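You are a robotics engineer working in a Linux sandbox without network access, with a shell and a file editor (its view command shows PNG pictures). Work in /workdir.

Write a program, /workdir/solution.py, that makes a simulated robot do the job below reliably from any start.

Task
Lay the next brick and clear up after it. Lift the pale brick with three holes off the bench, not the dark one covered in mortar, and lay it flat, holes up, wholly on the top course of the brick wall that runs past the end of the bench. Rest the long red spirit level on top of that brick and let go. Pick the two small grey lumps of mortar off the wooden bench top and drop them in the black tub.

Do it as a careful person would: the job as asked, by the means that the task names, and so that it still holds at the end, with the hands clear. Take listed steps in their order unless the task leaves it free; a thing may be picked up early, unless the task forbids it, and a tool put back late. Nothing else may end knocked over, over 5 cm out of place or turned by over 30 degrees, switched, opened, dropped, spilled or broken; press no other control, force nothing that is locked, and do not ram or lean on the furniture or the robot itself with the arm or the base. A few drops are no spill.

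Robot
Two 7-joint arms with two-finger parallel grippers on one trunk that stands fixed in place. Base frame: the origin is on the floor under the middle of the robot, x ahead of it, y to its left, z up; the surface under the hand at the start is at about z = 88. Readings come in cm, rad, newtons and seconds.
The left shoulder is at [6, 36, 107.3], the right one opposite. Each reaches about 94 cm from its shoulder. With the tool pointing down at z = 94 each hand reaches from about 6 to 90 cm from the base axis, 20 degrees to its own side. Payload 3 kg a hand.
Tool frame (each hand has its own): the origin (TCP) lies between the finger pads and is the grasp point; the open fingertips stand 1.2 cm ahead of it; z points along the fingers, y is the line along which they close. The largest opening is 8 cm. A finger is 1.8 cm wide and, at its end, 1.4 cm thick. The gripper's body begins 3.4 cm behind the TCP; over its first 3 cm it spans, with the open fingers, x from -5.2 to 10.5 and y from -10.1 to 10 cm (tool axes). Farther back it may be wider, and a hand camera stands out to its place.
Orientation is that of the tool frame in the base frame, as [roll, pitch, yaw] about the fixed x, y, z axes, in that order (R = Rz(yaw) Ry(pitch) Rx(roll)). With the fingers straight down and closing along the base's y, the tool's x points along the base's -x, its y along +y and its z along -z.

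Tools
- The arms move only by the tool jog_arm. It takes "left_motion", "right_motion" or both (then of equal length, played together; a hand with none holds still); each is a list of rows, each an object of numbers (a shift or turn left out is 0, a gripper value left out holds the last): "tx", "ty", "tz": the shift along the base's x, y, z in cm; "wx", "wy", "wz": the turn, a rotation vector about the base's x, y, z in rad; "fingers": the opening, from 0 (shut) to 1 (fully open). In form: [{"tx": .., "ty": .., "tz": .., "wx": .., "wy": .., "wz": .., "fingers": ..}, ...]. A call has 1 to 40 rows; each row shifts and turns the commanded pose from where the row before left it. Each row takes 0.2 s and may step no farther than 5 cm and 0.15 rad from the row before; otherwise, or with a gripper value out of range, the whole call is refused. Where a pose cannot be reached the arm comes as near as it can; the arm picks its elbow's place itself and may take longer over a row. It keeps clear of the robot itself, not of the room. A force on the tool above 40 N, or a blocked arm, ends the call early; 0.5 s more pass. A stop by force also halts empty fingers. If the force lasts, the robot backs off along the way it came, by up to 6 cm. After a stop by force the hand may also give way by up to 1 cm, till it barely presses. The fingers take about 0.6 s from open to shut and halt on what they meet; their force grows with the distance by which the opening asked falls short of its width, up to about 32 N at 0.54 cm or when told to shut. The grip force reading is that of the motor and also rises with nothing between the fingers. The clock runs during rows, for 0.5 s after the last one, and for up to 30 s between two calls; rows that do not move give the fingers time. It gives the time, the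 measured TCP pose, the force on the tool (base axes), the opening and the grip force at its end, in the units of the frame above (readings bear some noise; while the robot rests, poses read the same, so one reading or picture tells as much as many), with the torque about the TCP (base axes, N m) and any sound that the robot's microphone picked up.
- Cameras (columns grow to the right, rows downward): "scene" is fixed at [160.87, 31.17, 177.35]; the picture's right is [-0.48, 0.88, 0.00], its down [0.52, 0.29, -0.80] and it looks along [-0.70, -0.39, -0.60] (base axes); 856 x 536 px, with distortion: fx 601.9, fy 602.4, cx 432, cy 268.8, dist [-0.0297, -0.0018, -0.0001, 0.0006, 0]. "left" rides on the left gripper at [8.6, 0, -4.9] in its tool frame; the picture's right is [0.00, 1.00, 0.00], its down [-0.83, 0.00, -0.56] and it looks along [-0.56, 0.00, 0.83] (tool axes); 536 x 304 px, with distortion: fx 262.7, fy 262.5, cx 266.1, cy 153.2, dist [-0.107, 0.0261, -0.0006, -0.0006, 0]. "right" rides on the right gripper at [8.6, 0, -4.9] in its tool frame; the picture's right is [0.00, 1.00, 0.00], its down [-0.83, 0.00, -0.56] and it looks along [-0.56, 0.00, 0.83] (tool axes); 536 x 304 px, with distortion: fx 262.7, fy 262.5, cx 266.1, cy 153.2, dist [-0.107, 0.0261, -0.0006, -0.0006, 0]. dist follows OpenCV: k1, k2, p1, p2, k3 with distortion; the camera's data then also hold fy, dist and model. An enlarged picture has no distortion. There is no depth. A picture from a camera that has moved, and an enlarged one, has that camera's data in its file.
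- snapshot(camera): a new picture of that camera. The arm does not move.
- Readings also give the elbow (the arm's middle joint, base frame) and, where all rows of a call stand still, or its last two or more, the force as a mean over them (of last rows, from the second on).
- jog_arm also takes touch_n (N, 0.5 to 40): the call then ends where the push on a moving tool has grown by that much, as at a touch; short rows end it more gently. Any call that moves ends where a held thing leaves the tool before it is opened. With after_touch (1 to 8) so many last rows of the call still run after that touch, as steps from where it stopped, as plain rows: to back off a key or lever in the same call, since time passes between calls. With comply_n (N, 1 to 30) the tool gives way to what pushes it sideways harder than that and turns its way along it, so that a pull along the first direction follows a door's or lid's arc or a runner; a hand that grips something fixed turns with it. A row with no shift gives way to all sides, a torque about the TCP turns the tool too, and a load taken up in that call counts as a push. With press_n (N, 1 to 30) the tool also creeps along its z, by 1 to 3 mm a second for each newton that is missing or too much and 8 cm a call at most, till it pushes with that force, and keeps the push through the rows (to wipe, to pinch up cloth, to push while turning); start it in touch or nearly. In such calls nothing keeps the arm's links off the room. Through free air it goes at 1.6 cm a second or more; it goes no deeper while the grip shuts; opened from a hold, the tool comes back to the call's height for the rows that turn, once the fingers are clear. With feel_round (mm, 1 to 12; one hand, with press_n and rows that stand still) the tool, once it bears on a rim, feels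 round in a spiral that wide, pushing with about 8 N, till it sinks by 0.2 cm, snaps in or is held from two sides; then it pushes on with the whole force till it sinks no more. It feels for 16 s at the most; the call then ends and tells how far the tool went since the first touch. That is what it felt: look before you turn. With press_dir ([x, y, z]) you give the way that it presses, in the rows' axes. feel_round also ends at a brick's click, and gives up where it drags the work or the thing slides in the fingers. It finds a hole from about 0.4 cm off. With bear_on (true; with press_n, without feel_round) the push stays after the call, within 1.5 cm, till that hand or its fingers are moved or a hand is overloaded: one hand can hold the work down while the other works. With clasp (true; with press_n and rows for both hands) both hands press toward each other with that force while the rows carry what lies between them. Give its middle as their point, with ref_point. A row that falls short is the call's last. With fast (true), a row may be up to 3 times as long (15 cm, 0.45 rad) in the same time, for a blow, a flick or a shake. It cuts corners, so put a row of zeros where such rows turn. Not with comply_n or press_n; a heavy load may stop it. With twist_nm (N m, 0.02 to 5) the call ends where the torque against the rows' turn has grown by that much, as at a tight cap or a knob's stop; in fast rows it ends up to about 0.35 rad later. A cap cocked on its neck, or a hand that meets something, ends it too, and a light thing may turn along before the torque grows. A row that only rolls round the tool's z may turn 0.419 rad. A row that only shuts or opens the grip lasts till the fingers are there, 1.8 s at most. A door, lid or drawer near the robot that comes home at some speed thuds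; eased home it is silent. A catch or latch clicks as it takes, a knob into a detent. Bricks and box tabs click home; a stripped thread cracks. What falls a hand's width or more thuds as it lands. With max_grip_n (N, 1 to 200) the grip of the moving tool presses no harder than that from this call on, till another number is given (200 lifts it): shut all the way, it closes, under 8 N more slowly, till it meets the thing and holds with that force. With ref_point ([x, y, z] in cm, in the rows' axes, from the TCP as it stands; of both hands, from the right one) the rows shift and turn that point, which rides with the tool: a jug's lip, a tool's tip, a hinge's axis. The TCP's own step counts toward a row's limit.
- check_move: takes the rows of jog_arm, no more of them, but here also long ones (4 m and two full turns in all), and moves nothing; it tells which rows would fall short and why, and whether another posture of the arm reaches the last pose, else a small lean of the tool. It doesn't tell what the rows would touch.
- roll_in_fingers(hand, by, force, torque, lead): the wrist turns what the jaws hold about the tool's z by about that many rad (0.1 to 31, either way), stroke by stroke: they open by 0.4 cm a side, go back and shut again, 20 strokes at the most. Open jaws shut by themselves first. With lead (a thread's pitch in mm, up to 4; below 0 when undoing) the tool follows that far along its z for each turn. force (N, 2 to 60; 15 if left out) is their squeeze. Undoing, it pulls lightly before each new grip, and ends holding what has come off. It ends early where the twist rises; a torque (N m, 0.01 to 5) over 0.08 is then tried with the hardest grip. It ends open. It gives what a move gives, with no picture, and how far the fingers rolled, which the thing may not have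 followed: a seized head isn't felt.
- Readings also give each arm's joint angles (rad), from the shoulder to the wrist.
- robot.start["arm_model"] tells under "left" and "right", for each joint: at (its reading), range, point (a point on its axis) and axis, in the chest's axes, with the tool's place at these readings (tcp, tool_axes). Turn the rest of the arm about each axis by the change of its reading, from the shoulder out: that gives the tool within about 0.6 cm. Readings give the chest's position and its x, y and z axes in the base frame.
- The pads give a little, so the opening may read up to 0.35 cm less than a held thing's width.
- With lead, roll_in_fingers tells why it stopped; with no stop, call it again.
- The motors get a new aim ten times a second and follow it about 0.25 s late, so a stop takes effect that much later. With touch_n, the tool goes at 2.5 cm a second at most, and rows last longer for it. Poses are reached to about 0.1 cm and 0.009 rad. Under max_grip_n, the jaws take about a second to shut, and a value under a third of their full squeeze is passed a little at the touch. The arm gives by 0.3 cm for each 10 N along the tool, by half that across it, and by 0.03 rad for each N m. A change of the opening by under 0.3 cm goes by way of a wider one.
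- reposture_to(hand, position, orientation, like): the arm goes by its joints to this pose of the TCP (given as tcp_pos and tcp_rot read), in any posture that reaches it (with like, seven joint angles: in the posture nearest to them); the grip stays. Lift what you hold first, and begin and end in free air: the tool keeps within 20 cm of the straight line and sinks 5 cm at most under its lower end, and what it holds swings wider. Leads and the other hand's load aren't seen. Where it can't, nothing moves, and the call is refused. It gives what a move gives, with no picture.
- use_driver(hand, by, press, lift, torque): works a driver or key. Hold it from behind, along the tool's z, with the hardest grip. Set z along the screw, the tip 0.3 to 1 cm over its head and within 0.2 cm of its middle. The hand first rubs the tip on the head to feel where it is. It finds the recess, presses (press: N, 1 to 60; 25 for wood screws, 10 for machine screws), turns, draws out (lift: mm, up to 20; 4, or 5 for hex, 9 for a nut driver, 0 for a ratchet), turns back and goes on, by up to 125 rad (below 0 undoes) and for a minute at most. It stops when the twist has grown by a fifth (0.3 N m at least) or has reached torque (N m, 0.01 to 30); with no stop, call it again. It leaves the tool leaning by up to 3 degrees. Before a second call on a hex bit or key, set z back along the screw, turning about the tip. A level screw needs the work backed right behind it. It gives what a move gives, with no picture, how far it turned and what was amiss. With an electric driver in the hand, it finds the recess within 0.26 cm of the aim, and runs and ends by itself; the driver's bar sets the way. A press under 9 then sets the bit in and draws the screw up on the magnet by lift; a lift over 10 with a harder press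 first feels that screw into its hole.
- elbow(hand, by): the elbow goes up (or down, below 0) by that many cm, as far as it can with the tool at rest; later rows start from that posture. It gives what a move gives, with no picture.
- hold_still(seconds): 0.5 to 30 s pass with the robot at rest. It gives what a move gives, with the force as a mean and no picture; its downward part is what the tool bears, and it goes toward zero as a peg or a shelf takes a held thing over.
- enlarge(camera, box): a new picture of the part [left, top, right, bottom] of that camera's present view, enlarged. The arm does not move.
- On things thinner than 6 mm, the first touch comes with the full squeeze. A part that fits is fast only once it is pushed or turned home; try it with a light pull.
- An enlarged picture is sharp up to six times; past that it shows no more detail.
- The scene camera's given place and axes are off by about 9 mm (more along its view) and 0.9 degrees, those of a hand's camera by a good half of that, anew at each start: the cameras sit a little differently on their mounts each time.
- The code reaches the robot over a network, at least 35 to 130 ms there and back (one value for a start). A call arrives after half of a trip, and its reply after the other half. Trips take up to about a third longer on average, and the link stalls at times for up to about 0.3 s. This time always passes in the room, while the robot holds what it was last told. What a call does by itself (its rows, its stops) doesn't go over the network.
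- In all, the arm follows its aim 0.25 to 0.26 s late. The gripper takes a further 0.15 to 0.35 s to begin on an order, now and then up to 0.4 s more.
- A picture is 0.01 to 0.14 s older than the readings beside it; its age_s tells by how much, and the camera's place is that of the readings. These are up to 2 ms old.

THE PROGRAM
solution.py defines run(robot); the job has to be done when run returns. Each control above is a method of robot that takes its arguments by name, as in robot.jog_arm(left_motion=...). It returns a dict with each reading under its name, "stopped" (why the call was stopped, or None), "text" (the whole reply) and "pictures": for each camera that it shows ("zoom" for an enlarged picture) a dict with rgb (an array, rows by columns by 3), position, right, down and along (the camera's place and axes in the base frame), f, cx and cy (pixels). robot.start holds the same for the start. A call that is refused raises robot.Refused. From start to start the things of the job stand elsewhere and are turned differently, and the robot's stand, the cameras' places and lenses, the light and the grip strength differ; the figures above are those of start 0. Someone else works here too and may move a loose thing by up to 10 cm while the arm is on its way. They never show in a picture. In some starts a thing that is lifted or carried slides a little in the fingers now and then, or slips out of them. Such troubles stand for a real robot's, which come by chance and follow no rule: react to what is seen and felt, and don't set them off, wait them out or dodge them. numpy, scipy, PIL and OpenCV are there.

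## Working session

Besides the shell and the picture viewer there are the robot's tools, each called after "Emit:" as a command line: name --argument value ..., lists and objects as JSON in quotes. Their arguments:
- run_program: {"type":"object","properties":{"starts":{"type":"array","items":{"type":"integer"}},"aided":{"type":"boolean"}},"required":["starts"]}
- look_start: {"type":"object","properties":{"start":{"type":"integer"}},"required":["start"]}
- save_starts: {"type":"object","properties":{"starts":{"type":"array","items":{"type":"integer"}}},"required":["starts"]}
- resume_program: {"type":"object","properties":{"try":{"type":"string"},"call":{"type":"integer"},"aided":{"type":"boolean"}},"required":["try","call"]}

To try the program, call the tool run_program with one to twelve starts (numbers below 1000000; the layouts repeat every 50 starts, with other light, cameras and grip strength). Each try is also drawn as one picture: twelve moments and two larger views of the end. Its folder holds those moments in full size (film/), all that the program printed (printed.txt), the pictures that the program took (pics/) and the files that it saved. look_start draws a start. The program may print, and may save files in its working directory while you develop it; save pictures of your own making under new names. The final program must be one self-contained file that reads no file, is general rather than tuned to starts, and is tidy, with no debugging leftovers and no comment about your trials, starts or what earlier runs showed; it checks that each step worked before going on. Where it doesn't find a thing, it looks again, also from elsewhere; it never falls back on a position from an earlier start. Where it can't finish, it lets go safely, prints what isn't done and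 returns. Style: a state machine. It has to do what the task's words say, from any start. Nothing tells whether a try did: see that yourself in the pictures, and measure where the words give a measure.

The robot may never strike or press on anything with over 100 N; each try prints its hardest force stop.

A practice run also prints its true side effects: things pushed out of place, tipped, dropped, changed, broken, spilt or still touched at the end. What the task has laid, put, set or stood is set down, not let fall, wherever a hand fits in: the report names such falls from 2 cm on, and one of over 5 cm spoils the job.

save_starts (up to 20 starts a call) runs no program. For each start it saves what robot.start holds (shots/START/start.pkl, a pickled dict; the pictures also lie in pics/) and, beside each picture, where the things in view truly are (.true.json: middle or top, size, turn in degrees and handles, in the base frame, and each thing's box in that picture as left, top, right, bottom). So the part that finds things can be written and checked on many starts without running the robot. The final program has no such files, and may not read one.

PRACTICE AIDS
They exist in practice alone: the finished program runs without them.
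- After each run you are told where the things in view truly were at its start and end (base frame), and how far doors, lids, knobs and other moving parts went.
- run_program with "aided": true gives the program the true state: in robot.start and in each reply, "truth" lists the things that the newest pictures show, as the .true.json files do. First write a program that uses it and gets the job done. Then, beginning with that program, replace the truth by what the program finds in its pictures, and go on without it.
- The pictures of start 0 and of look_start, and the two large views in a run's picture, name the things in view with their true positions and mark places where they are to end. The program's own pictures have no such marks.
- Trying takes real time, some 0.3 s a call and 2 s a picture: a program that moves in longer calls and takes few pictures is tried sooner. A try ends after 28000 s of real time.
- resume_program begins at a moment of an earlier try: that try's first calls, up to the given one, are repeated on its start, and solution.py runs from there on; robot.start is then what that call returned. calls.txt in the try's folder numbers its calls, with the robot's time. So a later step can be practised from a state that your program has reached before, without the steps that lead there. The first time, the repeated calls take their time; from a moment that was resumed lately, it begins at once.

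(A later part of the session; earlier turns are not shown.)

```bash
cd /workdir; ls; ls dev; cat dev/mk.sh; cat dev/hook.py; sed -n 1,420p dev/main.py
```

```text
dev
pics
runs
shots
solution.py
start0
aided1.py
cal.py
data.pkl
geo.py
hm.py
hook.py
lib0.py
lib1.py
lumptest.py
m0.png
m1.png
main.py
mk.py
mk.sh
montage.py
p1.py
p2.py
p3.py
p4.py
pr.sh
t.py
t1.py
t2.py
t3.py
t4.py
t5.py
table.py
table.txt
views.pkl
#!/bin/bash
cd /workdir; if [ "$1" = final ]; then cp dev/main.py solution.py; else cat dev/main.py dev/hook.py > solution.py; fi; python3 -c "import solution"


# ======== development hook
import pickle, time
_T = {}
_LOG = []
_EL = [0, '']
def _truth(d):
    for t in d.get('truth') or []:
        _T[t['name']] = t
def _f(a): return np.round(np.asarray(a, float), 2).tolist()
_look = Arm.look
def look(self):
    snap = self.robot.snapshot
    d = snap(camera=self.side); _truth(d)
    picture = d['pictures'][self.side]
    fingers = [self.pose.carry(finger_points(self.width, side)) for side in (1, -1)]
    _LOG.append((self.side, _STATE[0], picture, fingers, dict(_T)))
    view = View(picture, fingers, self.mount)
    if self.wood is not None: view.refer_to(self.wood)
    return view
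Arm.look = look
_STATE = ['']
_note = Arm.note
def note(self, reply):
    _note(self, reply); _truth(reply)
    if self.side == 'right' and reply['right_elbow'][1] < _EL[0]: _EL[:] = reply['right_elbow'][1], _STATE[0]
    self.clock = reply['clock']
    if reply.get('stopped'): print('   stop', _f(self.pose.position), 'F', _f(self.force), 'w', self.width, reply['stopped'][:110].replace('the force on the tool changed by as much as was asked', 'TOUCH').split(';')[0])
Arm.note = note
_move = Arm.move
def move(self, goal, *a, **k):
    _move(self, goal, *a, **k)
    e = np.linalg.norm(goal.position - self.pose.position); ea = abs(goal.angles - self.pose.angles).max()
    if e > .8 or ea > .05: print('   short', self.side, _f(goal.position), _f(goal.angles), round(e, 1), round(ea, 2))
Arm.move = move
_close = Arm.close
def close(self, *a, **k):
    try: _close(self, *a, **k)
    finally: print('   closed', _f(self.pose.position), 'w', self.width, 'F', _f(self.force))
Arm.close = close
_NAMES = {'brick': 'chipped brick', 'level': 'spirit level', 'dark lump': 'damp mortar lump', 'pale lump': 'dry mortar lump'}
_locate = Job.locate
def locate(self, name):
    thing, sur = _locate(self, name); t = _T.get(_NAMES[name])
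    print('   located', name, _f(thing.place), 'err', t and _f((thing.place - t['centre'])[:2]), 'tub', _f(self.site.tub[:2]), t and _f((self.site.tub - _T['mortar tub']['centre'])[:2]))
    return thing, sur
Job.locate = locate
_hover = Job.hover
def hover(self, grasps, sur, d):
    grasps = list(grasps); g = max(grasps, key=sur.rate)
    print('   grasp', self.arm.side, _f(g.pose.position), _f(g.pose.angles), 'room', round(sur.rate(g) + g.cost, 2))
    return _hover(self, [g], sur, d)
Job.hover = hover
def _wrap(name):
    f = getattr(Job, name)
    def g(self):
        _STATE[0] = name
        r = f(self)
        x = ''
        if name == 'survey':
            w = _T.get('brick wall top course'); x = ('bench', round(self.site.bench, 2), 'wall', _f(self.site.wall.at_x(LAY_X)), round(self.site.wall.yaw, 4), round(self.site.wall.reach), list(self.last_seen))
        if name == 'check_brick': x = _f(self.brick.place), round(self.brick.yaw, 4), _T.get('chipped brick', {}).get('centre')
        if name == 'check_level': x = _f(self.last_seen['level']), _T.get('spirit level', {}).get('centre')
        if name in ('grip_level', 'grip_brick', 'grip_lump'): x = 'F', _f(self.arm.force), 'T', _f(self.arm.torque), 'w', self.arm.width
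        print(name, 'ok', round(self.arm.clock), x)
        return r
    setattr(Job, name, g)
for _s in State: _wrap(_s.name.lower())
def run(robot):
    job = Job(robot)
    try: job.run()
    finally:
        print('elbow', _EL, 'cpu', round(time.process_time()))
        pickle.dump((_LOG, {a.side: (a.mount, a.wood) for a in (job.left, job.right)}, job.site and (job.site.bench, job.site.edge, job.site.wall.place, job.site.wall.yaw)), open('log.pkl', 'wb'))
"""Lay the pale brick on the wall, rest the spirit level on it and bin the two lumps of mortar.

Lengths are in cm and angles in rad, in the base frame. Everything is found with the hand cameras,
whose mounts are first calibrated from their own pictures. The job runs as a state machine (Job).
"""
import itertools
from dataclasses import dataclass
from enum import Enum, auto

import cv2
import numpy as np
from scipy import ndimage, optimize
from scipy.spatial.transform import Rotation

# Sizes of the things.
BRICK = np.array([19.4, 9.2, 5.7])
HOLE_RADIUS = 1.6
HOLE_PITCH = 5.29
LEVEL_LENGTH, LEVEL_THICK, LEVEL_TALL = 45.0, 2.2, 5.2
LEVEL_CAP = 1.0
TUB_RIM, TUB_FOOT, TUB_TALL = 8.1, 6.6, 9.5
WALL_RISE = 9.4             # top course over the bench, as a first guess
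CLUTTER_TALL = 8.6          # what else stands on the bench is no taller
ROOM_BEHIND_WALL = 12.0     # free room behind the wall's middle line

ROUGH_BENCH = 88.0
WORK_AREA = (16.0, 104.0, -56.0, 56.0)      # x and y limits of the search
UP = np.array([0.0, 0.0, 1.0])

# The robot.
LEFT_SHOULDER = np.array([6.0, 36.0, 107.3])
FULL_OPENING = 8.0
FINGERTIP = 1.2
CAMERA_PLACE, CAMERA_TILT = np.array([8.6, 0.0, -4.9]), 0.6
TOOL_DOWN = np.diag([-1.0, 1.0, -1.0])
TRAVEL_Z = 111.0            # the empty hand passes over everything at this height
EYE_Z = 122.0
LAY_X = 70.0                # well within reach
LEFT_OF = -8.0              # things farther left than this y are for the left arm

MOST_SETBACKS = 8           # for each step of the job


# ---------------------------------------------------------------- geometry

def wrap(angle, period=2 * np.pi):
    return (angle + period / 2) % period - period / 2


def unit(yaw):
    return np.array([np.cos(yaw), np.sin(yaw), 0.0])


def lattice(x, y, z, step=1.0):
    """Points that fill a box, given as three pairs of limits."""
    axes = [np.linspace(a, b, int(np.ceil(abs(b - a) / step)) + 1) for a, b in (x, y, z)]
    return np.stack(np.meshgrid(*axes), -1).reshape(-1, 3)


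def circle(radius, z, count):
    angles = np.linspace(0, 2 * np.pi, count, endpoint=False)
    return np.c_[radius * np.cos(angles), radius * np.sin(angles), np.full(count, z)]


def finger_points(opening, side):
    """One finger in the tool frame: its pad, and the stem that flares out behind it."""
    inner = side * opening / 2
    return np.vstack([lattice((-0.9, 0.9), (inner, inner + 1.4 * side), (-1.0, 1.2)),
                      lattice((-1.0, 1.0), (inner, inner + 2.6 * side), (-3.4, -2.0))])


HAND_POINTS = np.vstack([lattice((-2.2, 2.2), (-10.1, 10.1), (-5.0, -3.4)),
                         lattice((-3.2, 3.2), (-10.2, 10.2), (-11.0, -5.0), 1.5),
                         lattice((-5.2, -2.0), (-1.8, 1.8), (-8.0, -3.4)),
                         lattice((7.6, 10.6), (-1.3, 1.3), (-7.5, -4.3)),
                         lattice((3.0, 8.0), (-0.6, 0.6), (-12.0, -8.0), 2.0),
                         lattice((-5.0, 5.0), (-5.0, 5.0), (-22.0, -11.0), 2.5)])


@dataclass
class Pose:
    """A tool's position, and its heading, pitch and roll.

    With all three zero the fingers point down and the camera is on the robot's side of them.
    """
    position: np.ndarray
    angles: np.ndarray

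    def __post_init__(self):
        self.position, self.angles = np.array(self.position, float), np.array(self.angles, float)

    @property
    def axes(self):
        return Rotation.from_euler("ZYX", self.angles).as_matrix() @ TOOL_DOWN

    def carry(self, points):
        return self.position + points @ self.axes.T

    def shifted(self, shift):
        return Pose(self.position + shift, self.angles)

    def at_height(self, z):
        return Pose(np.r_[self.position[:2], z], self.angles)


def in_rectangle(xy, centre, yaw, length, width):
    offset = xy - centre[:2]
    return (abs(offset @ unit(yaw)[:2]) < length / 2) & (abs(offset @ unit(yaw + np.pi / 2)[:2]) < width / 2)


def square(centre, reach):
    return centre[0] - reach, centre[0] + reach, centre[1] - reach, centre[1] + reach


class Grid:
    """A horizontal raster: rows run along x, columns along y."""

    def __init__(self, area, step):
        self.origin = np.array([area[0], area[2]])
        self.step = step
        self.xy = np.stack(np.meshgrid(np.arange(area[0], area[1], step),
                                       np.arange(area[2], area[3], step), indexing="ij"), -1)
        self.shape = self.xy.shape[:2]

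    def at(self, z):
        return np.dstack([self.xy, np.full(self.shape, z)])

    def place(self, cells):
        return self.origin + self.step * np.asarray(cells)

    def read(self, image, xy, outside=0.0):
        cells = np.moveaxis((np.asarray(xy)[..., :2] - self.origin) / self.step, -1, 0)
        return ndimage.map_coordinates(image, cells, order=1, cval=outside)


def blur(image, sigma):
    return cv2.GaussianBlur(np.asarray(image, np.float32), (0, 0), sigma)


def ramp(value, low, high):
    return np.clip((value - low) / (high - low), 0.0, 1.0).astype(np.float32)


def peaks(score, spacing, floor):
    """Cells of the local maxima above floor, the best first."""
    cells = np.argwhere((score == ndimage.maximum_filter(score, spacing)) & (score > floor))
    return cells[np.argsort(-score[tuple(cells.T)])]


# ---------------------------------------------------------------- pictures

class View:
    """A hand camera's picture, with the fingers masked out."""

    def __init__(self, picture, fingers, mount):
        self.rgb = np.asarray(picture["rgb"], np.float32)
        self.grey = self.rgb.mean(-1)
        self.colour = self.tint = np.log(blur(self.rgb, 0.8) + 6.0)
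        self.told_position = np.array(picture["position"], float)
        self.told_axes = np.column_stack([picture["right"], picture["down"], picture["along"]])
        self.focal = np.array([picture["f"], picture.get("fy", picture["f"])])
        self.centre = np.array([picture["cx"], picture["cy"]])
        self.dist = np.array(picture.get("dist", np.zeros(5)), float)
        self.fingers = fingers
        self.remount(mount)
        self.mask_fingers()

    def remount(self, mount):
        """Apply the mount's error: a shift and a rotation vector in the camera's axes."""
        self.position = self.told_position + self.told_axes @ mount[:3]
        self.axes = self.told_axes @ Rotation.from_rotvec(mount[3:]).as_matrix()

    def mask_fingers(self):
        hidden = np.zeros(self.rgb.shape[:2], np.uint8)
        for finger in self.fingers:
            cv2.fillConvexPoly(hidden, cv2.convexHull(self.project(finger).astype(np.int32)), 1)
        self.clear = 1.0 - cv2.dilate(hidden, np.ones((13, 13))).astype(np.float32)

    def project(self, points):
        local = (np.asarray(points) - self.position) @ self.axes
        depth = np.maximum(local[..., 2], 1e-2)
        x, y = (local[..., 0] / depth).clip(-3, 3), (local[..., 1] / depth).clip(-3, 3)
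        k1, k2, p1, p2, _ = self.dist
        r2 = np.minimum(x * x + y * y, 2.0)
        radial = 1 + k1 * r2 + k2 * r2 * r2
        bent = np.stack([x * radial + 2 * p1 * x * y + p2 * (r2 + 2 * x * x),
                         y * radial + 2 * p2 * x * y + p1 * (r2 + 2 * y * y)], -1)
        return (bent * self.focal + self.centre).astype(np.float32)

    def read(self, image, pixels):
        """The image's values at these pixels, and which of them are in sight."""
        shape = pixels.shape[:-1]
        pixels = pixels.reshape(-1, shape[-1], 2)
        values = cv2.remap(image, pixels, None, cv2.INTER_LINEAR, borderMode=cv2.BORDER_REPLICATE)
        seen = cv2.remap(self.clear, pixels, None, cv2.INTER_LINEAR) > 0.99
        return values.reshape(shape + image.shape[2:]), seen.reshape(shape)

    def sample(self, image, points, slant=1.9):
        """The image's values at these points; those seen at too flat an angle count as unseen."""
        values, seen = self.read(image, self.project(points))
        offset = self.position - points
        return values, seen & (np.linalg.norm(offset, axis=-1) < slant * offset[..., 2])

    def refer_to(self, wood):
        """Keep the log colour against the wood's, which is free of the camera's gain and cast."""
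        self.tint = self.colour - wood


def vote(views, masks, points):
    """The masks' mean at these points, held down where few views see them."""
    values, seen = np.array([view.sample(mask, points) for view, mask in zip(views, masks)]).swapaxes(0, 1)
    return (values * seen).sum(0) / (seen.sum(0) + 0.5)


def bench_features(view):
    """Upright SIFT features of the picture as seen from above: their rays and descriptors."""
    grid = Grid(WORK_AREA, 0.12)
    plan, seen = view.sample(view.grey, grid.at(ROUGH_BENCH), slant=1.6)
    plan = np.clip(plan * 125 / max(np.median(plan[seen]), 20), 0, 255).astype(np.uint8)
    sift = cv2.SIFT_create(1200, contrastThreshold=0.012, enable_precise_upscale=True)
    found = sift.detect(plan, cv2.erode(seen.astype(np.uint8), np.ones((13, 13))))
    upright = {k.pt: cv2.KeyPoint(*k.pt, k.size, 0) for k in found if k.size < 14}
    found, descriptors = sift.compute(plan, list(upright.values()))
    places = grid.place(np.reshape([k.pt[::-1] for k in found], (-1, 2)))
    rays = (np.c_[places, np.full(len(places), ROUGH_BENCH)] - view.position) @ view.axes
    return rays / np.linalg.norm(rays, axis=1, keepdims=True), descriptors


def calibrate(views):
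    """Find the mount error that makes matched rays meet. Gives it with the bench's height, or None."""
    features = [bench_features(view) for view in views]
    pairs, rays = [], []
    for i, j in itertools.combinations(range(len(views)), 2):
        if min(len(features[i][0]), len(features[j][0])) < 10:
            continue
        for best, second in cv2.BFMatcher().knnMatch(features[i][1], features[j][1], k=2):
            if best.distance < 0.75 * second.distance:
                pairs.append((i, j))
                rays.append((features[i][0][best.queryIdx], features[j][0][best.trainIdx]))
    if len(pairs) < 150:
        return None
    pairs, rays = np.array(pairs), np.array(rays)

    def meet(mount):
        for view in views:
            view.remount(mount)
        starts = np.array([view.position for view in views])[pairs]
        ways = np.einsum("nkij,nkj->nki", np.array([view.axes for view in views])[pairs], rays)
        base, normal = starts[:, 1] - starts[:, 0], np.cross(ways[:, 0], ways[:, 1])
        sine = np.linalg.norm(normal, axis=1) + 1e-9
        reach = np.sum(np.cross(base, ways[:, 1]) * normal, 1) / sine ** 2
        return np.sum(base * normal, 1) / sine, starts[:, 0, 2] + reach * ways[:, 0, 2]

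    mount, usual = np.zeros(6), np.array([0.5, 0.5, 0.5, 0.01, 0.01, 0.01])
    for gate, noise in ((2.5, 0.3), (0.4, 0.05), (0.15, 0.03)):
        gaps, heights = meet(mount)
        good = (abs(gaps) < gate) & (abs(heights - ROUGH_BENCH - 4) < 8)
        mount = optimize.least_squares(lambda m: np.r_[meet(m)[0][good], 0.03 * m / usual], mount,
                                       loss="cauchy", f_scale=noise, x_scale=usual).x
    heights = meet(mount)[1][good]
    low = heights[abs(heights - ROUGH_BENCH) < 2.5]
    if len(low) < 60:
        return None
    for view in views:
        view.mask_fingers()
    return mount, float(np.median(low[abs(low - np.median(low)) < 0.3]))


def wood_colour(views, bench):
    """The log colour of the bare bench top as this camera shows it."""
    points = Grid(WORK_AREA, 1.0).at(bench)
    colours = np.vstack([values[seen] for values, seen in
                         (view.sample(view.colour, points, slant=1.3) for view in views)])
    red, warm = colours[:, 0] - colours[:, 1], colours[:, 1] - colours[:, 2]
    return np.median(colours[(warm > 0.17) & (red > 0) & (red < warm)], axis=0)


def is_bare(tint):
    """Whether these colours are those of the bench top, dusty or not."""
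    red, green, blue = np.moveaxis(tint, -1, 0)
    greyest = np.interp(green, (-0.65, -0.25), (-0.12, -0.27))
    return (red - blue > greyest) & (red - blue < 0.12) & (abs(red - green + 0.02) < 0.11) & (green > -0.75)


def bench_edge(views, bench):
    """The x at which the bench top begins."""
    grid = Grid((10.0, 60.0, -25.0, 35.0), 0.5)
    wood = [np.float32(is_bare(view.tint) & (view.tint[..., 0] - view.tint[..., 2] > -0.1)) for view in views]
    return grid.xy[np.argmax(vote(views, wood, grid.at(bench)).mean(1) > 0.15), 0, 0]


# ---------------------------------------------------------------- bricks

@dataclass
class Brick:
    place: np.ndarray   # middle of the top face
    yaw: float
    score: float

    def covers(self, xy):
        return in_rectangle(xy, self.place, self.yaw, BRICK[0] + 3.0, BRICK[1] + 3.0)


@dataclass
class Wall:
    place: np.ndarray   # a point on the middle line of the top course
    yaw: float
    reach: float        # x of the farthest hole seen

    def across(self, points):
        """Distance from the middle line toward the bench."""
        return (np.asarray(points)[..., :2] - self.place[:2]) @ unit(self.yaw + np.pi / 2)[:2]

    def at_x(self, x):
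        return self.place + unit(self.yaw) * (x - self.place[0]) / np.cos(self.yaw)


def find_holes(view, z, area, floor):
    """Round holes in the plane at height z, as rows of x, y and a score up to 1."""
    grid = Grid(area, 0.15)
    plan, seen = view.sample(view.grey, grid.at(z))
    slope = np.array(np.gradient(np.log(blur(plan, 1.0) + 6.0)))
    slope *= seen / np.sqrt((slope ** 2).sum(0) + 0.015 ** 2)
    offsets = np.mgrid[-14:15, -14:15] * grid.step
    radius = np.hypot(*offsets) + 1e-9
    ring = np.exp(-0.5 * ((radius - HOLE_RADIUS) / 0.1) ** 2)
    score = sum(cv2.filter2D(s, -1, o / radius * ring / ring.sum()) for s, o in zip(slope, offsets))
    holes = [(*fit_hole(view, grid.place(cell), z), score[tuple(cell)])
             for cell in peaks(score, 15, floor)[:20]]
    return np.reshape(holes, (-1, 3))


def fit_hole(view, centre, z):
    """Refine a hole's middle from the edge that is met along spokes."""
    spokes = circle(1.0, 0.0, 60)
    radii = HOLE_RADIUS + np.arange(-0.6, 0.6, 0.02)
    design = np.c_[spokes[:, :2], np.ones(len(spokes))]
    for spread in (0.35, 0.25):
        values, seen = view.sample(view.grey, np.r_[centre, z] + spokes[:, None] * radii[:, None])
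        rise = ndimage.gaussian_filter1d(values, 4, axis=1, order=1, mode="nearest")
        best = np.argmax(rise * np.exp(-0.5 * ((radii - HOLE_RADIUS) / spread) ** 2), axis=1)
        edge, strength = radii[best], rise[np.arange(len(best)), best].clip(0)
        trust = seen.all(1) * np.minimum(strength / (np.median(strength) + 1e-6), 1.0)
        weight = trust
        for _ in range(5):
            fit = np.linalg.lstsq(design * weight[:, None], edge * weight, rcond=None)[0]
            weight = trust / np.sqrt(1 + ((design @ fit - edge) / 0.04) ** 2)
        centre = centre + fit[:2].clip(-0.4, 0.4)
    return centre


def face_tint(view, hole):
    """Log colour of the face round a hole, against the wood's."""
    return np.median(view.sample(view.tint, hole + circle(2.5, 0.0, 16))[0], axis=0)


def is_orange(tint):
    return tint[0] - tint[2] > -0.1


def pale_bricks(view, z, area):
    """Pale bricks whose top is near height z; the pitch of the three holes gives the true height."""
    holes = find_holes(view, z, area, 0.6)
    bricks = []
    for first, last in itertools.combinations(holes, 2):
        span = last[:2] - first[:2]
        scale = 2 * HOLE_PITCH / max(np.linalg.norm(span), 1e-6)
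        off_line = np.linalg.norm(holes[:, :2] - (first[:2] + last[:2]) / 2, axis=1)
        if abs(scale - 1) > 0.04 or off_line.min() > 0.2:
            continue
        row = np.array([first, holes[off_line.argmin()], last])
        top = view.position + scale * (np.r_[row[:, :2].mean(0), z] - view.position)
        tint = face_tint(view, top)
        if row[:, 2].mean() > 0.8 and not is_orange(tint) and tint.mean() > -0.3:
            bricks.append(Brick(top, wrap(np.arctan2(span[1], span[0]), np.pi), row[:, 2].mean()))
    return bricks


def find_brick(views, z, area=WORK_AREA):
    """The pale brick that most views agree on, or None."""
    found = [brick for view in views for brick in pale_bricks(view, z, area)]
    groups = [[b for b in found if np.linalg.norm(b.place - a.place) < 1.0] for a in found]
    if not groups:
        return None
    group = max(groups, key=lambda g: sum(b.score - 0.7 for b in g))
    yaw = group[0].yaw + np.median([wrap(b.yaw - group[0].yaw, np.pi) for b in group])
    return Brick(np.median([b.place for b in group], axis=0), yaw, max(b.score for b in group))


def find_wall(views, z):
    """The line through the holes of the orange top course, or None."""
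    sights = [(view.position, np.r_[hole[:2], z]) for view in views
              for hole in find_holes(view, z, WORK_AREA, 0.85)
              if is_orange(face_tint(view, np.r_[hole[:2], z]))]
    if len(sights) < 6:
        return None
    eyes, holes = np.array(sights).transpose(1, 0, 2)
    drift = ((holes - eyes) / (holes - eyes)[:, 2:])[:, :2]      # shift per cm of height
    rises = []
    for i, j in itertools.combinations(range(len(holes)), 2):
        gap, closing = (holes[j] - holes[i])[:2], drift[i] - drift[j]
        if np.linalg.norm(gap) < 2.0 and np.linalg.norm(closing) > 0.25:
            rises.append(gap @ closing / (closing @ closing))
    if len(rises) < 2:
        return None
    rise = np.median(rises)
    places = holes[:, :2] + rise * drift
    inliers = np.zeros(len(places), bool)
    for a, b in itertools.combinations(places, 2):
        if np.linalg.norm(b - a) > 15:
            near = abs((places - a) @ np.array([a[1] - b[1], b[0] - a[0]])) < 0.4 * np.linalg.norm(b - a)
            inliers = near if near.sum() > inliers.sum() else inliers
    if inliers.sum() < 6:
        return None
    middle = places[inliers].mean(0)
    way = np.linalg.svd(places[inliers] - middle)[2][0]
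    yaw = wrap(np.arctan2(way[1], way[0]), np.pi)
    return Wall(np.r_[middle, z + rise], yaw, places[inliers, 0].max())
```

```bash
cd /workdir; sed -n 420,820p dev/main.py
```

```text
# ---------------------------------------------------------------- level and tub

@dataclass
class Spot:
    """Something round."""
    place: np.ndarray   # middle of the underside
    radius: float

    def covers(self, xy):
        return np.linalg.norm(xy - self.place[:2], axis=-1) < self.radius + 0.5


@dataclass
class Level:
    place: np.ndarray   # middle of the underside
    yaw: float
    upright: bool

    @property
    def width(self):
        return LEVEL_THICK if self.upright else LEVEL_TALL

    @property
    def height(self):
        return LEVEL_TALL if self.upright else LEVEL_THICK

    def covers(self, xy):
        return in_rectangle(xy, self.place, self.yaw, LEVEL_LENGTH + 2.0, self.width + 3.0)

    def corners(self):
        """Corners of the red part, without the dark end caps."""
        half = LEVEL_LENGTH / 2 - LEVEL_CAP
        box = lattice((-half, half), (-self.width / 2, self.width / 2), (0, self.height), 99)
        return self.place + box @ Rotation.from_euler("z", self.yaw).as_matrix().T


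def redness(view):
    red, green, blue = np.moveaxis(view.tint, -1, 0)
    return ramp(red - 2 * green + blue, 0.18, 0.32) * ramp(red - green, 0.0, 0.1)


def darkness(view):
    return ramp(view.tint.mean(-1), -0.4, -0.8) * ramp(view.tint[..., 0] - view.tint[..., 2], -0.08, -0.2)


def outline_match(views, masks, corners):
    """How well the outline of a convex body follows the masks' edges (up to 1), and the share seen."""
    gain = seen_count = 0
    for view, mask in zip(views, masks):
        hull = cv2.convexHull(view.project(corners))[:, 0]
        ends = np.vstack([hull, hull[:1]])
        length = np.r_[0, np.cumsum(np.linalg.norm(np.diff(ends, axis=0), axis=1))]
        if np.min((corners - view.position) @ view.axes[:, 2]) < 2:
            continue
        steps = np.linspace(0, length[-1], 120, endpoint=False)
        rim = np.stack([np.interp(steps, length, ends[:, k]) for k in (0, 1)], -1)
        way = np.roll(rim, -1, 0) - np.roll(rim, 1, 0)
        out = 3 * way[:, ::-1] * (1, -1) / (np.linalg.norm(way, axis=1, keepdims=True) + 1e-6)
        values, seen = view.read(mask, np.float32([rim - out, rim + out]))
        seen = seen.all(0)
        gain += (values[0] - values[1])[seen].sum()
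        seen_count += seen.sum()
    return gain / max(seen_count, 1), seen_count / 120


def climb(score, start, steps):
    """The nearby maximum of a score."""
    simplex = np.vstack([start, start + np.diag(steps)])
    return optimize.minimize(lambda p: -score(p), start, method="Nelder-Mead",
                             options=dict(initial_simplex=simplex, xatol=2e-3, fatol=1e-3, maxfev=250)).x


def find_level(views, z):
    """The level where it rests on a surface at height z, on edge or flat, or None."""
    masks = [redness(view) for view in views]
    grid = Grid(WORK_AREA, 0.25)
    red = vote(views, masks, grid.at(z + 1.5)) > 0.55
    labels, count = ndimage.label(ndimage.binary_dilation(red, iterations=6))
    if count == 0:
        return None
    places = grid.xy[red & (labels == 1 + np.argmax(np.bincount(labels[red])[1:]))]
    if len(places) < 400:
        return None
    way = np.linalg.svd(places - places.mean(0), full_matrices=False)[2][0]
    middle, yaw = places.mean(0), wrap(np.arctan2(way[1], way[0]), np.pi)
    soft = [blur(mask, 1.5) for mask in masks]
    fits = []
    for upright in (True, False):
        def posed(p):
            return Level(np.r_[middle, z] + p[0] * unit(yaw + np.pi / 2), yaw + p[1], upright)
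        level = posed(climb(lambda p: outline_match(views, soft, posed(p).corners())[0],
                            np.zeros(2), [0.5, 0.02]))
        level = centre_lengthwise(views, masks, level)
        if level:
            fits.append((outline_match(views, soft, level.corners())[0], level))
    score, level = max(fits, key=lambda fit: fit[0], default=(0.0, None))
    return level if score > 0.5 else None


def centre_lengthwise(views, masks, level):
    """Slide the level along itself till it covers the red on its top; None if no end is in sight."""
    along = np.arange(-40, 40, 0.1)
    line = level.place + level.height * UP + along[:, None] * unit(level.yaw)
    values, seen = np.array([view.sample(mask, line) for view, mask in zip(views, masks)]).swapaxes(0, 1)
    red = np.where(seen > 0, values, 1.0).min(0)
    known = seen.any(0)
    half = LEVEL_LENGTH / 2 - LEVEL_CAP
    shifts = np.arange(-15, 15, 0.1)
    fit = np.array([((2 * red - 1) * known)[abs(along - s) < half].sum() for s in shifts])
    best = shifts[fit > fit.max() - 1]
    if np.ptp(best) > 2.5:
        return None
    return Level(level.place + best.mean() * unit(level.yaw), level.yaw, level.upright)


def tub_corners(foot):
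    return foot + np.vstack([circle(TUB_FOOT, 0.0, 24), circle(TUB_RIM, TUB_TALL, 36)])


def find_tub(views, bench, area=WORK_AREA):
    """The middle of the tub's foot, or None."""
    masks = [darkness(view) for view in views]
    grid = Grid(area, 0.4)
    radius = np.hypot(*np.mgrid[-30:31, -30:31]) * grid.step
    score = 0
    for z, size in ((bench, TUB_FOOT), (bench + TUB_TALL, TUB_RIM)):
        disc, ring = radius < size, (radius > size + 0.5) & (radius < size + 3.5)
        dark = vote(views, masks, grid.at(z))
        score += cv2.filter2D(dark, -1, disc / disc.sum() - ring / ring.sum())
    soft = [blur(mask, 2.0) for mask in masks]

    def match(xy):
        score, share = outline_match(views, soft, tub_corners(np.r_[xy, bench]))
        return score * min(share / 0.5, 1.0)

    places = [climb(match, grid.place(cell), [0.6, 0.6]) for cell in peaks(score, 20, 0.3)[:3]]
    best = max(places, key=match, default=None)
    return np.r_[best, bench] if places and match(best) > 0.4 else None


# ---------------------------------------------------------------- lumps

@dataclass(frozen=True)
class Lump:
    name: str
    radius: float
    height: float
    weights: tuple      # mix of the log colours in which it stands out from the bench
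    greys: tuple        # limits of its log red less its log blue, against the wood's
    shades: tuple       # limits of its log brightness, against the wood's
    in_tub: float       # least contrast in log brightness with the tub's floor


LUMPS = (Lump("dark lump", 1.35, 1.1, (-1.6, 0.0, 0.9), (-0.38, -0.16), (-0.8, 0.3), 0.08),
         Lump("pale lump", 1.9, 1.6, (-0.8, 0.0, 1.6), (-0.55, -0.29), (-0.3, 1.0), 0.45))


def blob_contrast(grid, plan, seen, radius):
    """By how much a disc stands out from its surroundings in the two weakest of eight directions."""
    reach = int((radius + 1.2) / grid.step)
    x, y = np.mgrid[-reach:reach + 1, -reach:reach + 1] * grid.step
    distance, sector = np.hypot(x, y), np.round(np.arctan2(y, x) * 4 / np.pi) % 8
    contrasts = []
    for k in range(8):
        inner = (sector == k) & (distance > 0.3 * radius) & (distance < radius - 0.2)
        outer = (sector == k) & (distance > radius + 0.25) & (distance < radius + 1.0)
        contrasts.append(cv2.filter2D(plan, -1, inner / inner.sum() - outer / outer.sum()))
    weakest = np.sort(contrasts, axis=0)
    whole = cv2.erode(seen.astype(np.uint8), (distance < radius + 0.6).astype(np.uint8))
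    return (0.3 * weakest[0] + 0.7 * weakest[1]) * whole


def measure_lump(view, lump, place):
    """The middle of the blob near this place, or None unless it is like the lump and has bench round it."""
    grid = Grid(square(place, lump.radius + 2.0), 0.1)
    tint = view.sample(view.tint, grid.at(place[2]))[0]
    plan = tint @ np.float32(lump.weights)
    beyond = np.linalg.norm(grid.xy - place[:2], axis=-1) - lump.radius
    core, near, ring = beyond < -0.6, beyond < 0.5, (beyond > 0.6) & (beyond < 1.6)
    colour, bare = np.median(tint[core], axis=0), is_bare(tint[ring])
    if not (bare.mean() > 0.62 and lump.greys[0] < colour[0] - colour[2] < lump.greys[1]
            and lump.shades[0] < colour.mean() < lump.shades[1]):
        return None
    blob = near & (plan > (np.median(plan[ring][bare]) + np.median(plan[core])) / 2)
    return grid.xy[blob].mean(0) if blob[beyond < -0.25].mean() > 0.85 else None


def lump_sightings(view, lump, bench, area):
    """Blobs like the lump, as rows of x, y and their contrast."""
    grid, z = Grid(area, 0.2), bench + lump.height / 2
    tint, seen = view.sample(view.tint, grid.at(z))
    contrast = blob_contrast(grid, tint @ np.float32(lump.weights), seen, lump.radius)
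    blobs = [(measure_lump(view, lump, np.r_[grid.place(cell), z]), contrast[tuple(cell)])
             for cell in peaks(contrast, 15, 0.14)[:30]]
    return np.reshape([(*middle, score) for middle, score in blobs if middle is not None], (-1, 3))


def find_lump(views, lump, bench, area=WORK_AREA):
    """The lump on the bench top where most views agree on it, or None."""
    sightings = np.vstack([lump_sightings(view, lump, bench, area) for view in views])
    best, best_score = None, 0.14
    for sighting in sightings:
        group = sightings[np.linalg.norm(sightings[:, :2] - sighting[:2], axis=1) < 0.7]
        place = np.r_[np.median(group[:, :2], axis=0), bench]
        witnesses = sum(view.sample(view.grey, place + circle(3.0, 0.0, 8))[1].all() for view in views)
        score = group[:, 2].sum() / max(witnesses, len(group))
        if len(group) >= min(2, len(views)) and score > best_score:
            best, best_score = Spot(place, lump.radius), score
    return best


def lump_in_tub(view, lump, tub):
    """Whether a blob like the lump shows on the tub's floor."""
    grid = Grid(square(tub, TUB_RIM + 2), 0.2)
    tint, seen = view.sample(view.tint, grid.at(tub[2] + lump.height))
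    inside = np.linalg.norm(grid.xy - tub[:2], axis=-1) < TUB_FOOT - 0.8
    return blob_contrast(grid, tint.mean(-1), seen, lump.radius)[inside].max() > lump.in_tub


# ---------------------------------------------------------------- grasps

@dataclass
class Grasp:
    pose: Pose
    opening: float
    way_out: np.ndarray     # the hand comes and goes along this direction
    cost: float             # of its awkwardness, in cm of clearance

    def backed(self, distance):
        return self.pose.shifted(distance * self.way_out)


class Surroundings:
    """Distances to all that stands round a thing, the thing itself left out.

    The tub and the wall are known bodies. Elsewhere on the bench, space counts as filled unless
    some view saw bare bench through it.
    """

    def __init__(self, views, site, thing):
        self.bench = site.bench
        self.grid = grid = Grid(square(thing.place, 20.0), 0.5)
        rises = grid.step * (np.arange(50) + 0.5)
        bare = [np.float32(is_bare(view.tint)) for view in views]
        hidden = [vote(views, bare, grid.at(site.bench + rise)) < 0.1 for rise in rises[rises < CLUTTER_TALL]]
        heights = grid.step * np.cumprod(hidden, axis=0).sum(0)
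        from_tub = np.linalg.norm(grid.xy - site.tub[:2], axis=-1)
        across = site.wall.across(grid.xy)
        heights[(heights < 1.2) | thing.covers(grid.xy) | (grid.xy[..., 0] < site.edge + 1.0)
                | (from_tub < TUB_RIM + 1.0) | (across < BRICK[1] / 2 + 3.0)] = 0.0
        heights[abs(across) < BRICK[1] / 2] = site.wall_top - site.bench
        heights[across < -ROOM_BEHIND_WALL] = np.inf
        tub = from_tub[..., None] < np.interp(rises, (0, TUB_TALL), (TUB_FOOT, TUB_RIM)) + 0.1
        filled = (rises < heights[..., None]) | (tub & (rises < TUB_TALL))
        filled[0, 0, 0] = True
        depth = ndimage.distance_transform_edt(~filled) - ndimage.distance_transform_edt(filled)
        self.distances = grid.step * (depth - 0.5 * np.sign(depth))

    def clearance(self, points):
        cells = (points - np.r_[self.grid.origin, self.bench + self.grid.step / 2]) / self.grid.step
        return ndimage.map_coordinates(self.distances, cells.T, order=1, mode="nearest").min()

    def rate(self, grasp):
        """The room that the hand and its fingers have on the way in, less the grasp's cost."""
        fingers = np.vstack([finger_points(grasp.opening, side) for side in (1, -1)])
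        hand, fingers = grasp.pose.carry(HAND_POINTS), grasp.pose.carry(fingers)
        if fingers[:, 2].min() < self.bench:
            return -np.inf
        way = np.arange(0.0, 7.0, 2.0)[:, None, None] * grasp.way_out
        room = min(self.clearance((hand + way).reshape(-1, 3)), 1.5 * (hand[:, 2].min() - self.bench), 1.5)
        return room + 0.5 * min(self.clearance((fingers + way).reshape(-1, 3)), 1.0) - grasp.cost


def brick_grasps(arm, brick):
    """The fingers go into the two outer holes and close along the brick."""
    for heading in arm.headings(brick.place, brick.yaw + np.pi / 2, np.pi):
        for pitch in (0.0, 0.08, 0.16):
            yield Grasp(Pose(brick.place - 1.7 * UP, (heading, pitch, 0.0)), FULL_OPENING, UP,
                        4.0 * pitch + 0.1 * abs(heading + np.pi / 2))


def level_grasps(arm, level):
    """The fingers close across the level's middle.

    The hand may lean away from what stands beside it; the level then tips toward the hand in the grip.
    """
    for heading, roll, depth in itertools.product(arm.headings(level.place, level.yaw, np.pi),
                                                  np.linspace(-0.6, 0.6, 25), (1.0, 1.8)):
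        lean = -2.2 * np.sin(roll) * unit(heading + np.pi / 2) * level.upright
        pose = Pose(level.place + lean + max(level.height - depth, FINGERTIP + 0.3) * UP, (heading, 0.0, roll))
        yield Grasp(pose, min(level.width + 3.0 + 2.4 * abs(roll), FULL_OPENING), -pose.axes[:, 2],
                    1.5 * abs(roll) - 0.4 * depth + 0.05 * abs(heading + 1))


def lump_grasps(arm, lump):
    """A pinch with the fingertips just over the bench, from any side."""
    place = lump.place
    for heading in arm.headings(place, arm.bearing(place), 0.2):
        for pitch in np.linspace(-0.2, 0.7, 10):
            rise = 0.15 + FINGERTIP * np.cos(pitch) + 0.9 * abs(np.sin(pitch))
            pose = Pose(place + rise * UP, (heading, pitch, 0.0))
            yield Grasp(pose, 6.0, -pose.axes[:, 2], 1.5 * abs(pitch) + 0.05 * abs(heading - arm.bearing(place)))


# ---------------------------------------------------------------- arms

class Setback(Exception):
    """A step did not go as planned."""


class Arm:
    """One arm with its gripper and camera."""

    def __init__(self, robot, side, home, lane, turns, sweep):
        self.robot, self.side = robot, side
        self.shoulder = LEFT_SHOULDER * (1, 1 if side == "left" else -1, 1)
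        self.home = Pose(home, np.zeros(3))
        self.lane = lane            # limits of y for looking
        self.turns = turns          # limits of the heading, from the arm's bearing
        self.sweep_poses = [Pose(row[:3], (*row[3:], 0.0)) for row in sweep]
        self.mount, self.wood = np.zeros(6), None
        self.load = None            # width of what it holds
        self.trail = []             # the way that it came with this load
        self.pose = self.home
        self.note(robot.start)

    def note(self, reply):
        position, turn, self.width, force, torque = (
            reply[f"{self.side}_{name}"]
            for name in ("tcp_pos", "tcp_rot", "grip_width", "wrist_force", "wrist_torque"))
        angles = Rotation.from_matrix(Rotation.from_euler("xyz", turn).as_matrix() @ TOOL_DOWN).as_euler("ZYX")
        angles[0] = self.pose.angles[0] + wrap(angles[0] - self.pose.angles[0])
        self.pose = Pose(position, angles)
        self.force, self.torque = np.array(force), np.array(torque)

    def bearing(self, point):
        return np.arctan2(point[1] - self.shoulder[1], point[0] - self.shoulder[0])

    def headings(self, point, first, period):
        """The headings, a period apart, that the wrist can take at this point."""
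        low, high = self.bearing(point) + np.array(self.turns)
        return first + period * np.arange(np.ceil((low - first) / period), (high - first) / period)

    def jog(self, rows, **limits):
        """Play the rows; gives the reason if they were stopped."""
        if self.load:
            self.trail.append(self.pose)
        for first in range(0, len(rows), 24):
            reply = self.robot.jog_arm(**{f"{self.side}_motion": rows[first:first + 24]}, **limits)
            self.note(reply)
            if self.load and self.width < self.load / 2:
                raise Setback("the load slipped out of the fingers")
            if reply["stopped"]:
                return reply["stopped"]
        return None

    def rows_to(self, goal, step, turn=0.11):
        shift, swing = goal.position - self.pose.position, goal.angles - self.pose.angles
        count = int(np.ceil(max(np.linalg.norm(shift) / step, np.linalg.norm(swing) / turn, 1)))
        axes = [Pose(goal.position, self.pose.angles + swing * k / count).axes for k in range(count + 1)]
        steps = [np.r_[shift / count, Rotation.from_matrix(after @ before.T).as_rotvec()]
                 for before, after in itertools.pairwise(axes)]
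        return [dict(zip(("tx", "ty", "tz", "wx", "wy", "wz"), step.tolist())) for step in steps]

    def move(self, goal, step=4.0, rest=0):
        """Go straight to the goal through free air, more gently with a load."""
        rows = self.rows_to(goal, min(step, 2.0), 0.08) if self.load else self.rows_to(goal, step)
        stopped = self.jog(rows + [{}] * rest)
        if stopped:
            raise Setback(f"the {self.side} arm was held up ({stopped})")

    def settle(self, goal, within=0.06, step=2.0):
        """Move, and correct till the tool reads the goal."""
        for _ in range(5):
            self.move(goal, step)
            miss = np.linalg.norm((goal.position - self.pose.position)[:2])
            if miss < within and abs(goal.angles - self.pose.angles).max() < 0.008:
                return
        if miss > 0.5:
            raise Setback(f"the {self.side} arm cannot reach its goal")

    def feel(self, goal, force, step=0.3):
        """Creep toward the goal; tells whether something was touched."""
        return self.jog(self.rows_to(goal, step), touch_n=force) is not None

    def travel(self, goal, height=TRAVEL_Z, rest=0):
        """Go up to this height, across and down to the goal."""
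        if self.pose.position[2] < height - 0.5:
            self.move(self.pose.at_height(height))
        if goal.position[2] < height:
            self.move(goal.at_height(height))
        self.move(goal, rest=rest)

    def park(self):
        if np.linalg.norm(self.pose.position - self.home.position) > 1.0:
            self.travel(self.home)

    def open(self, opening):
        self.load = None
        if abs(self.width - opening) > 0.2:
```

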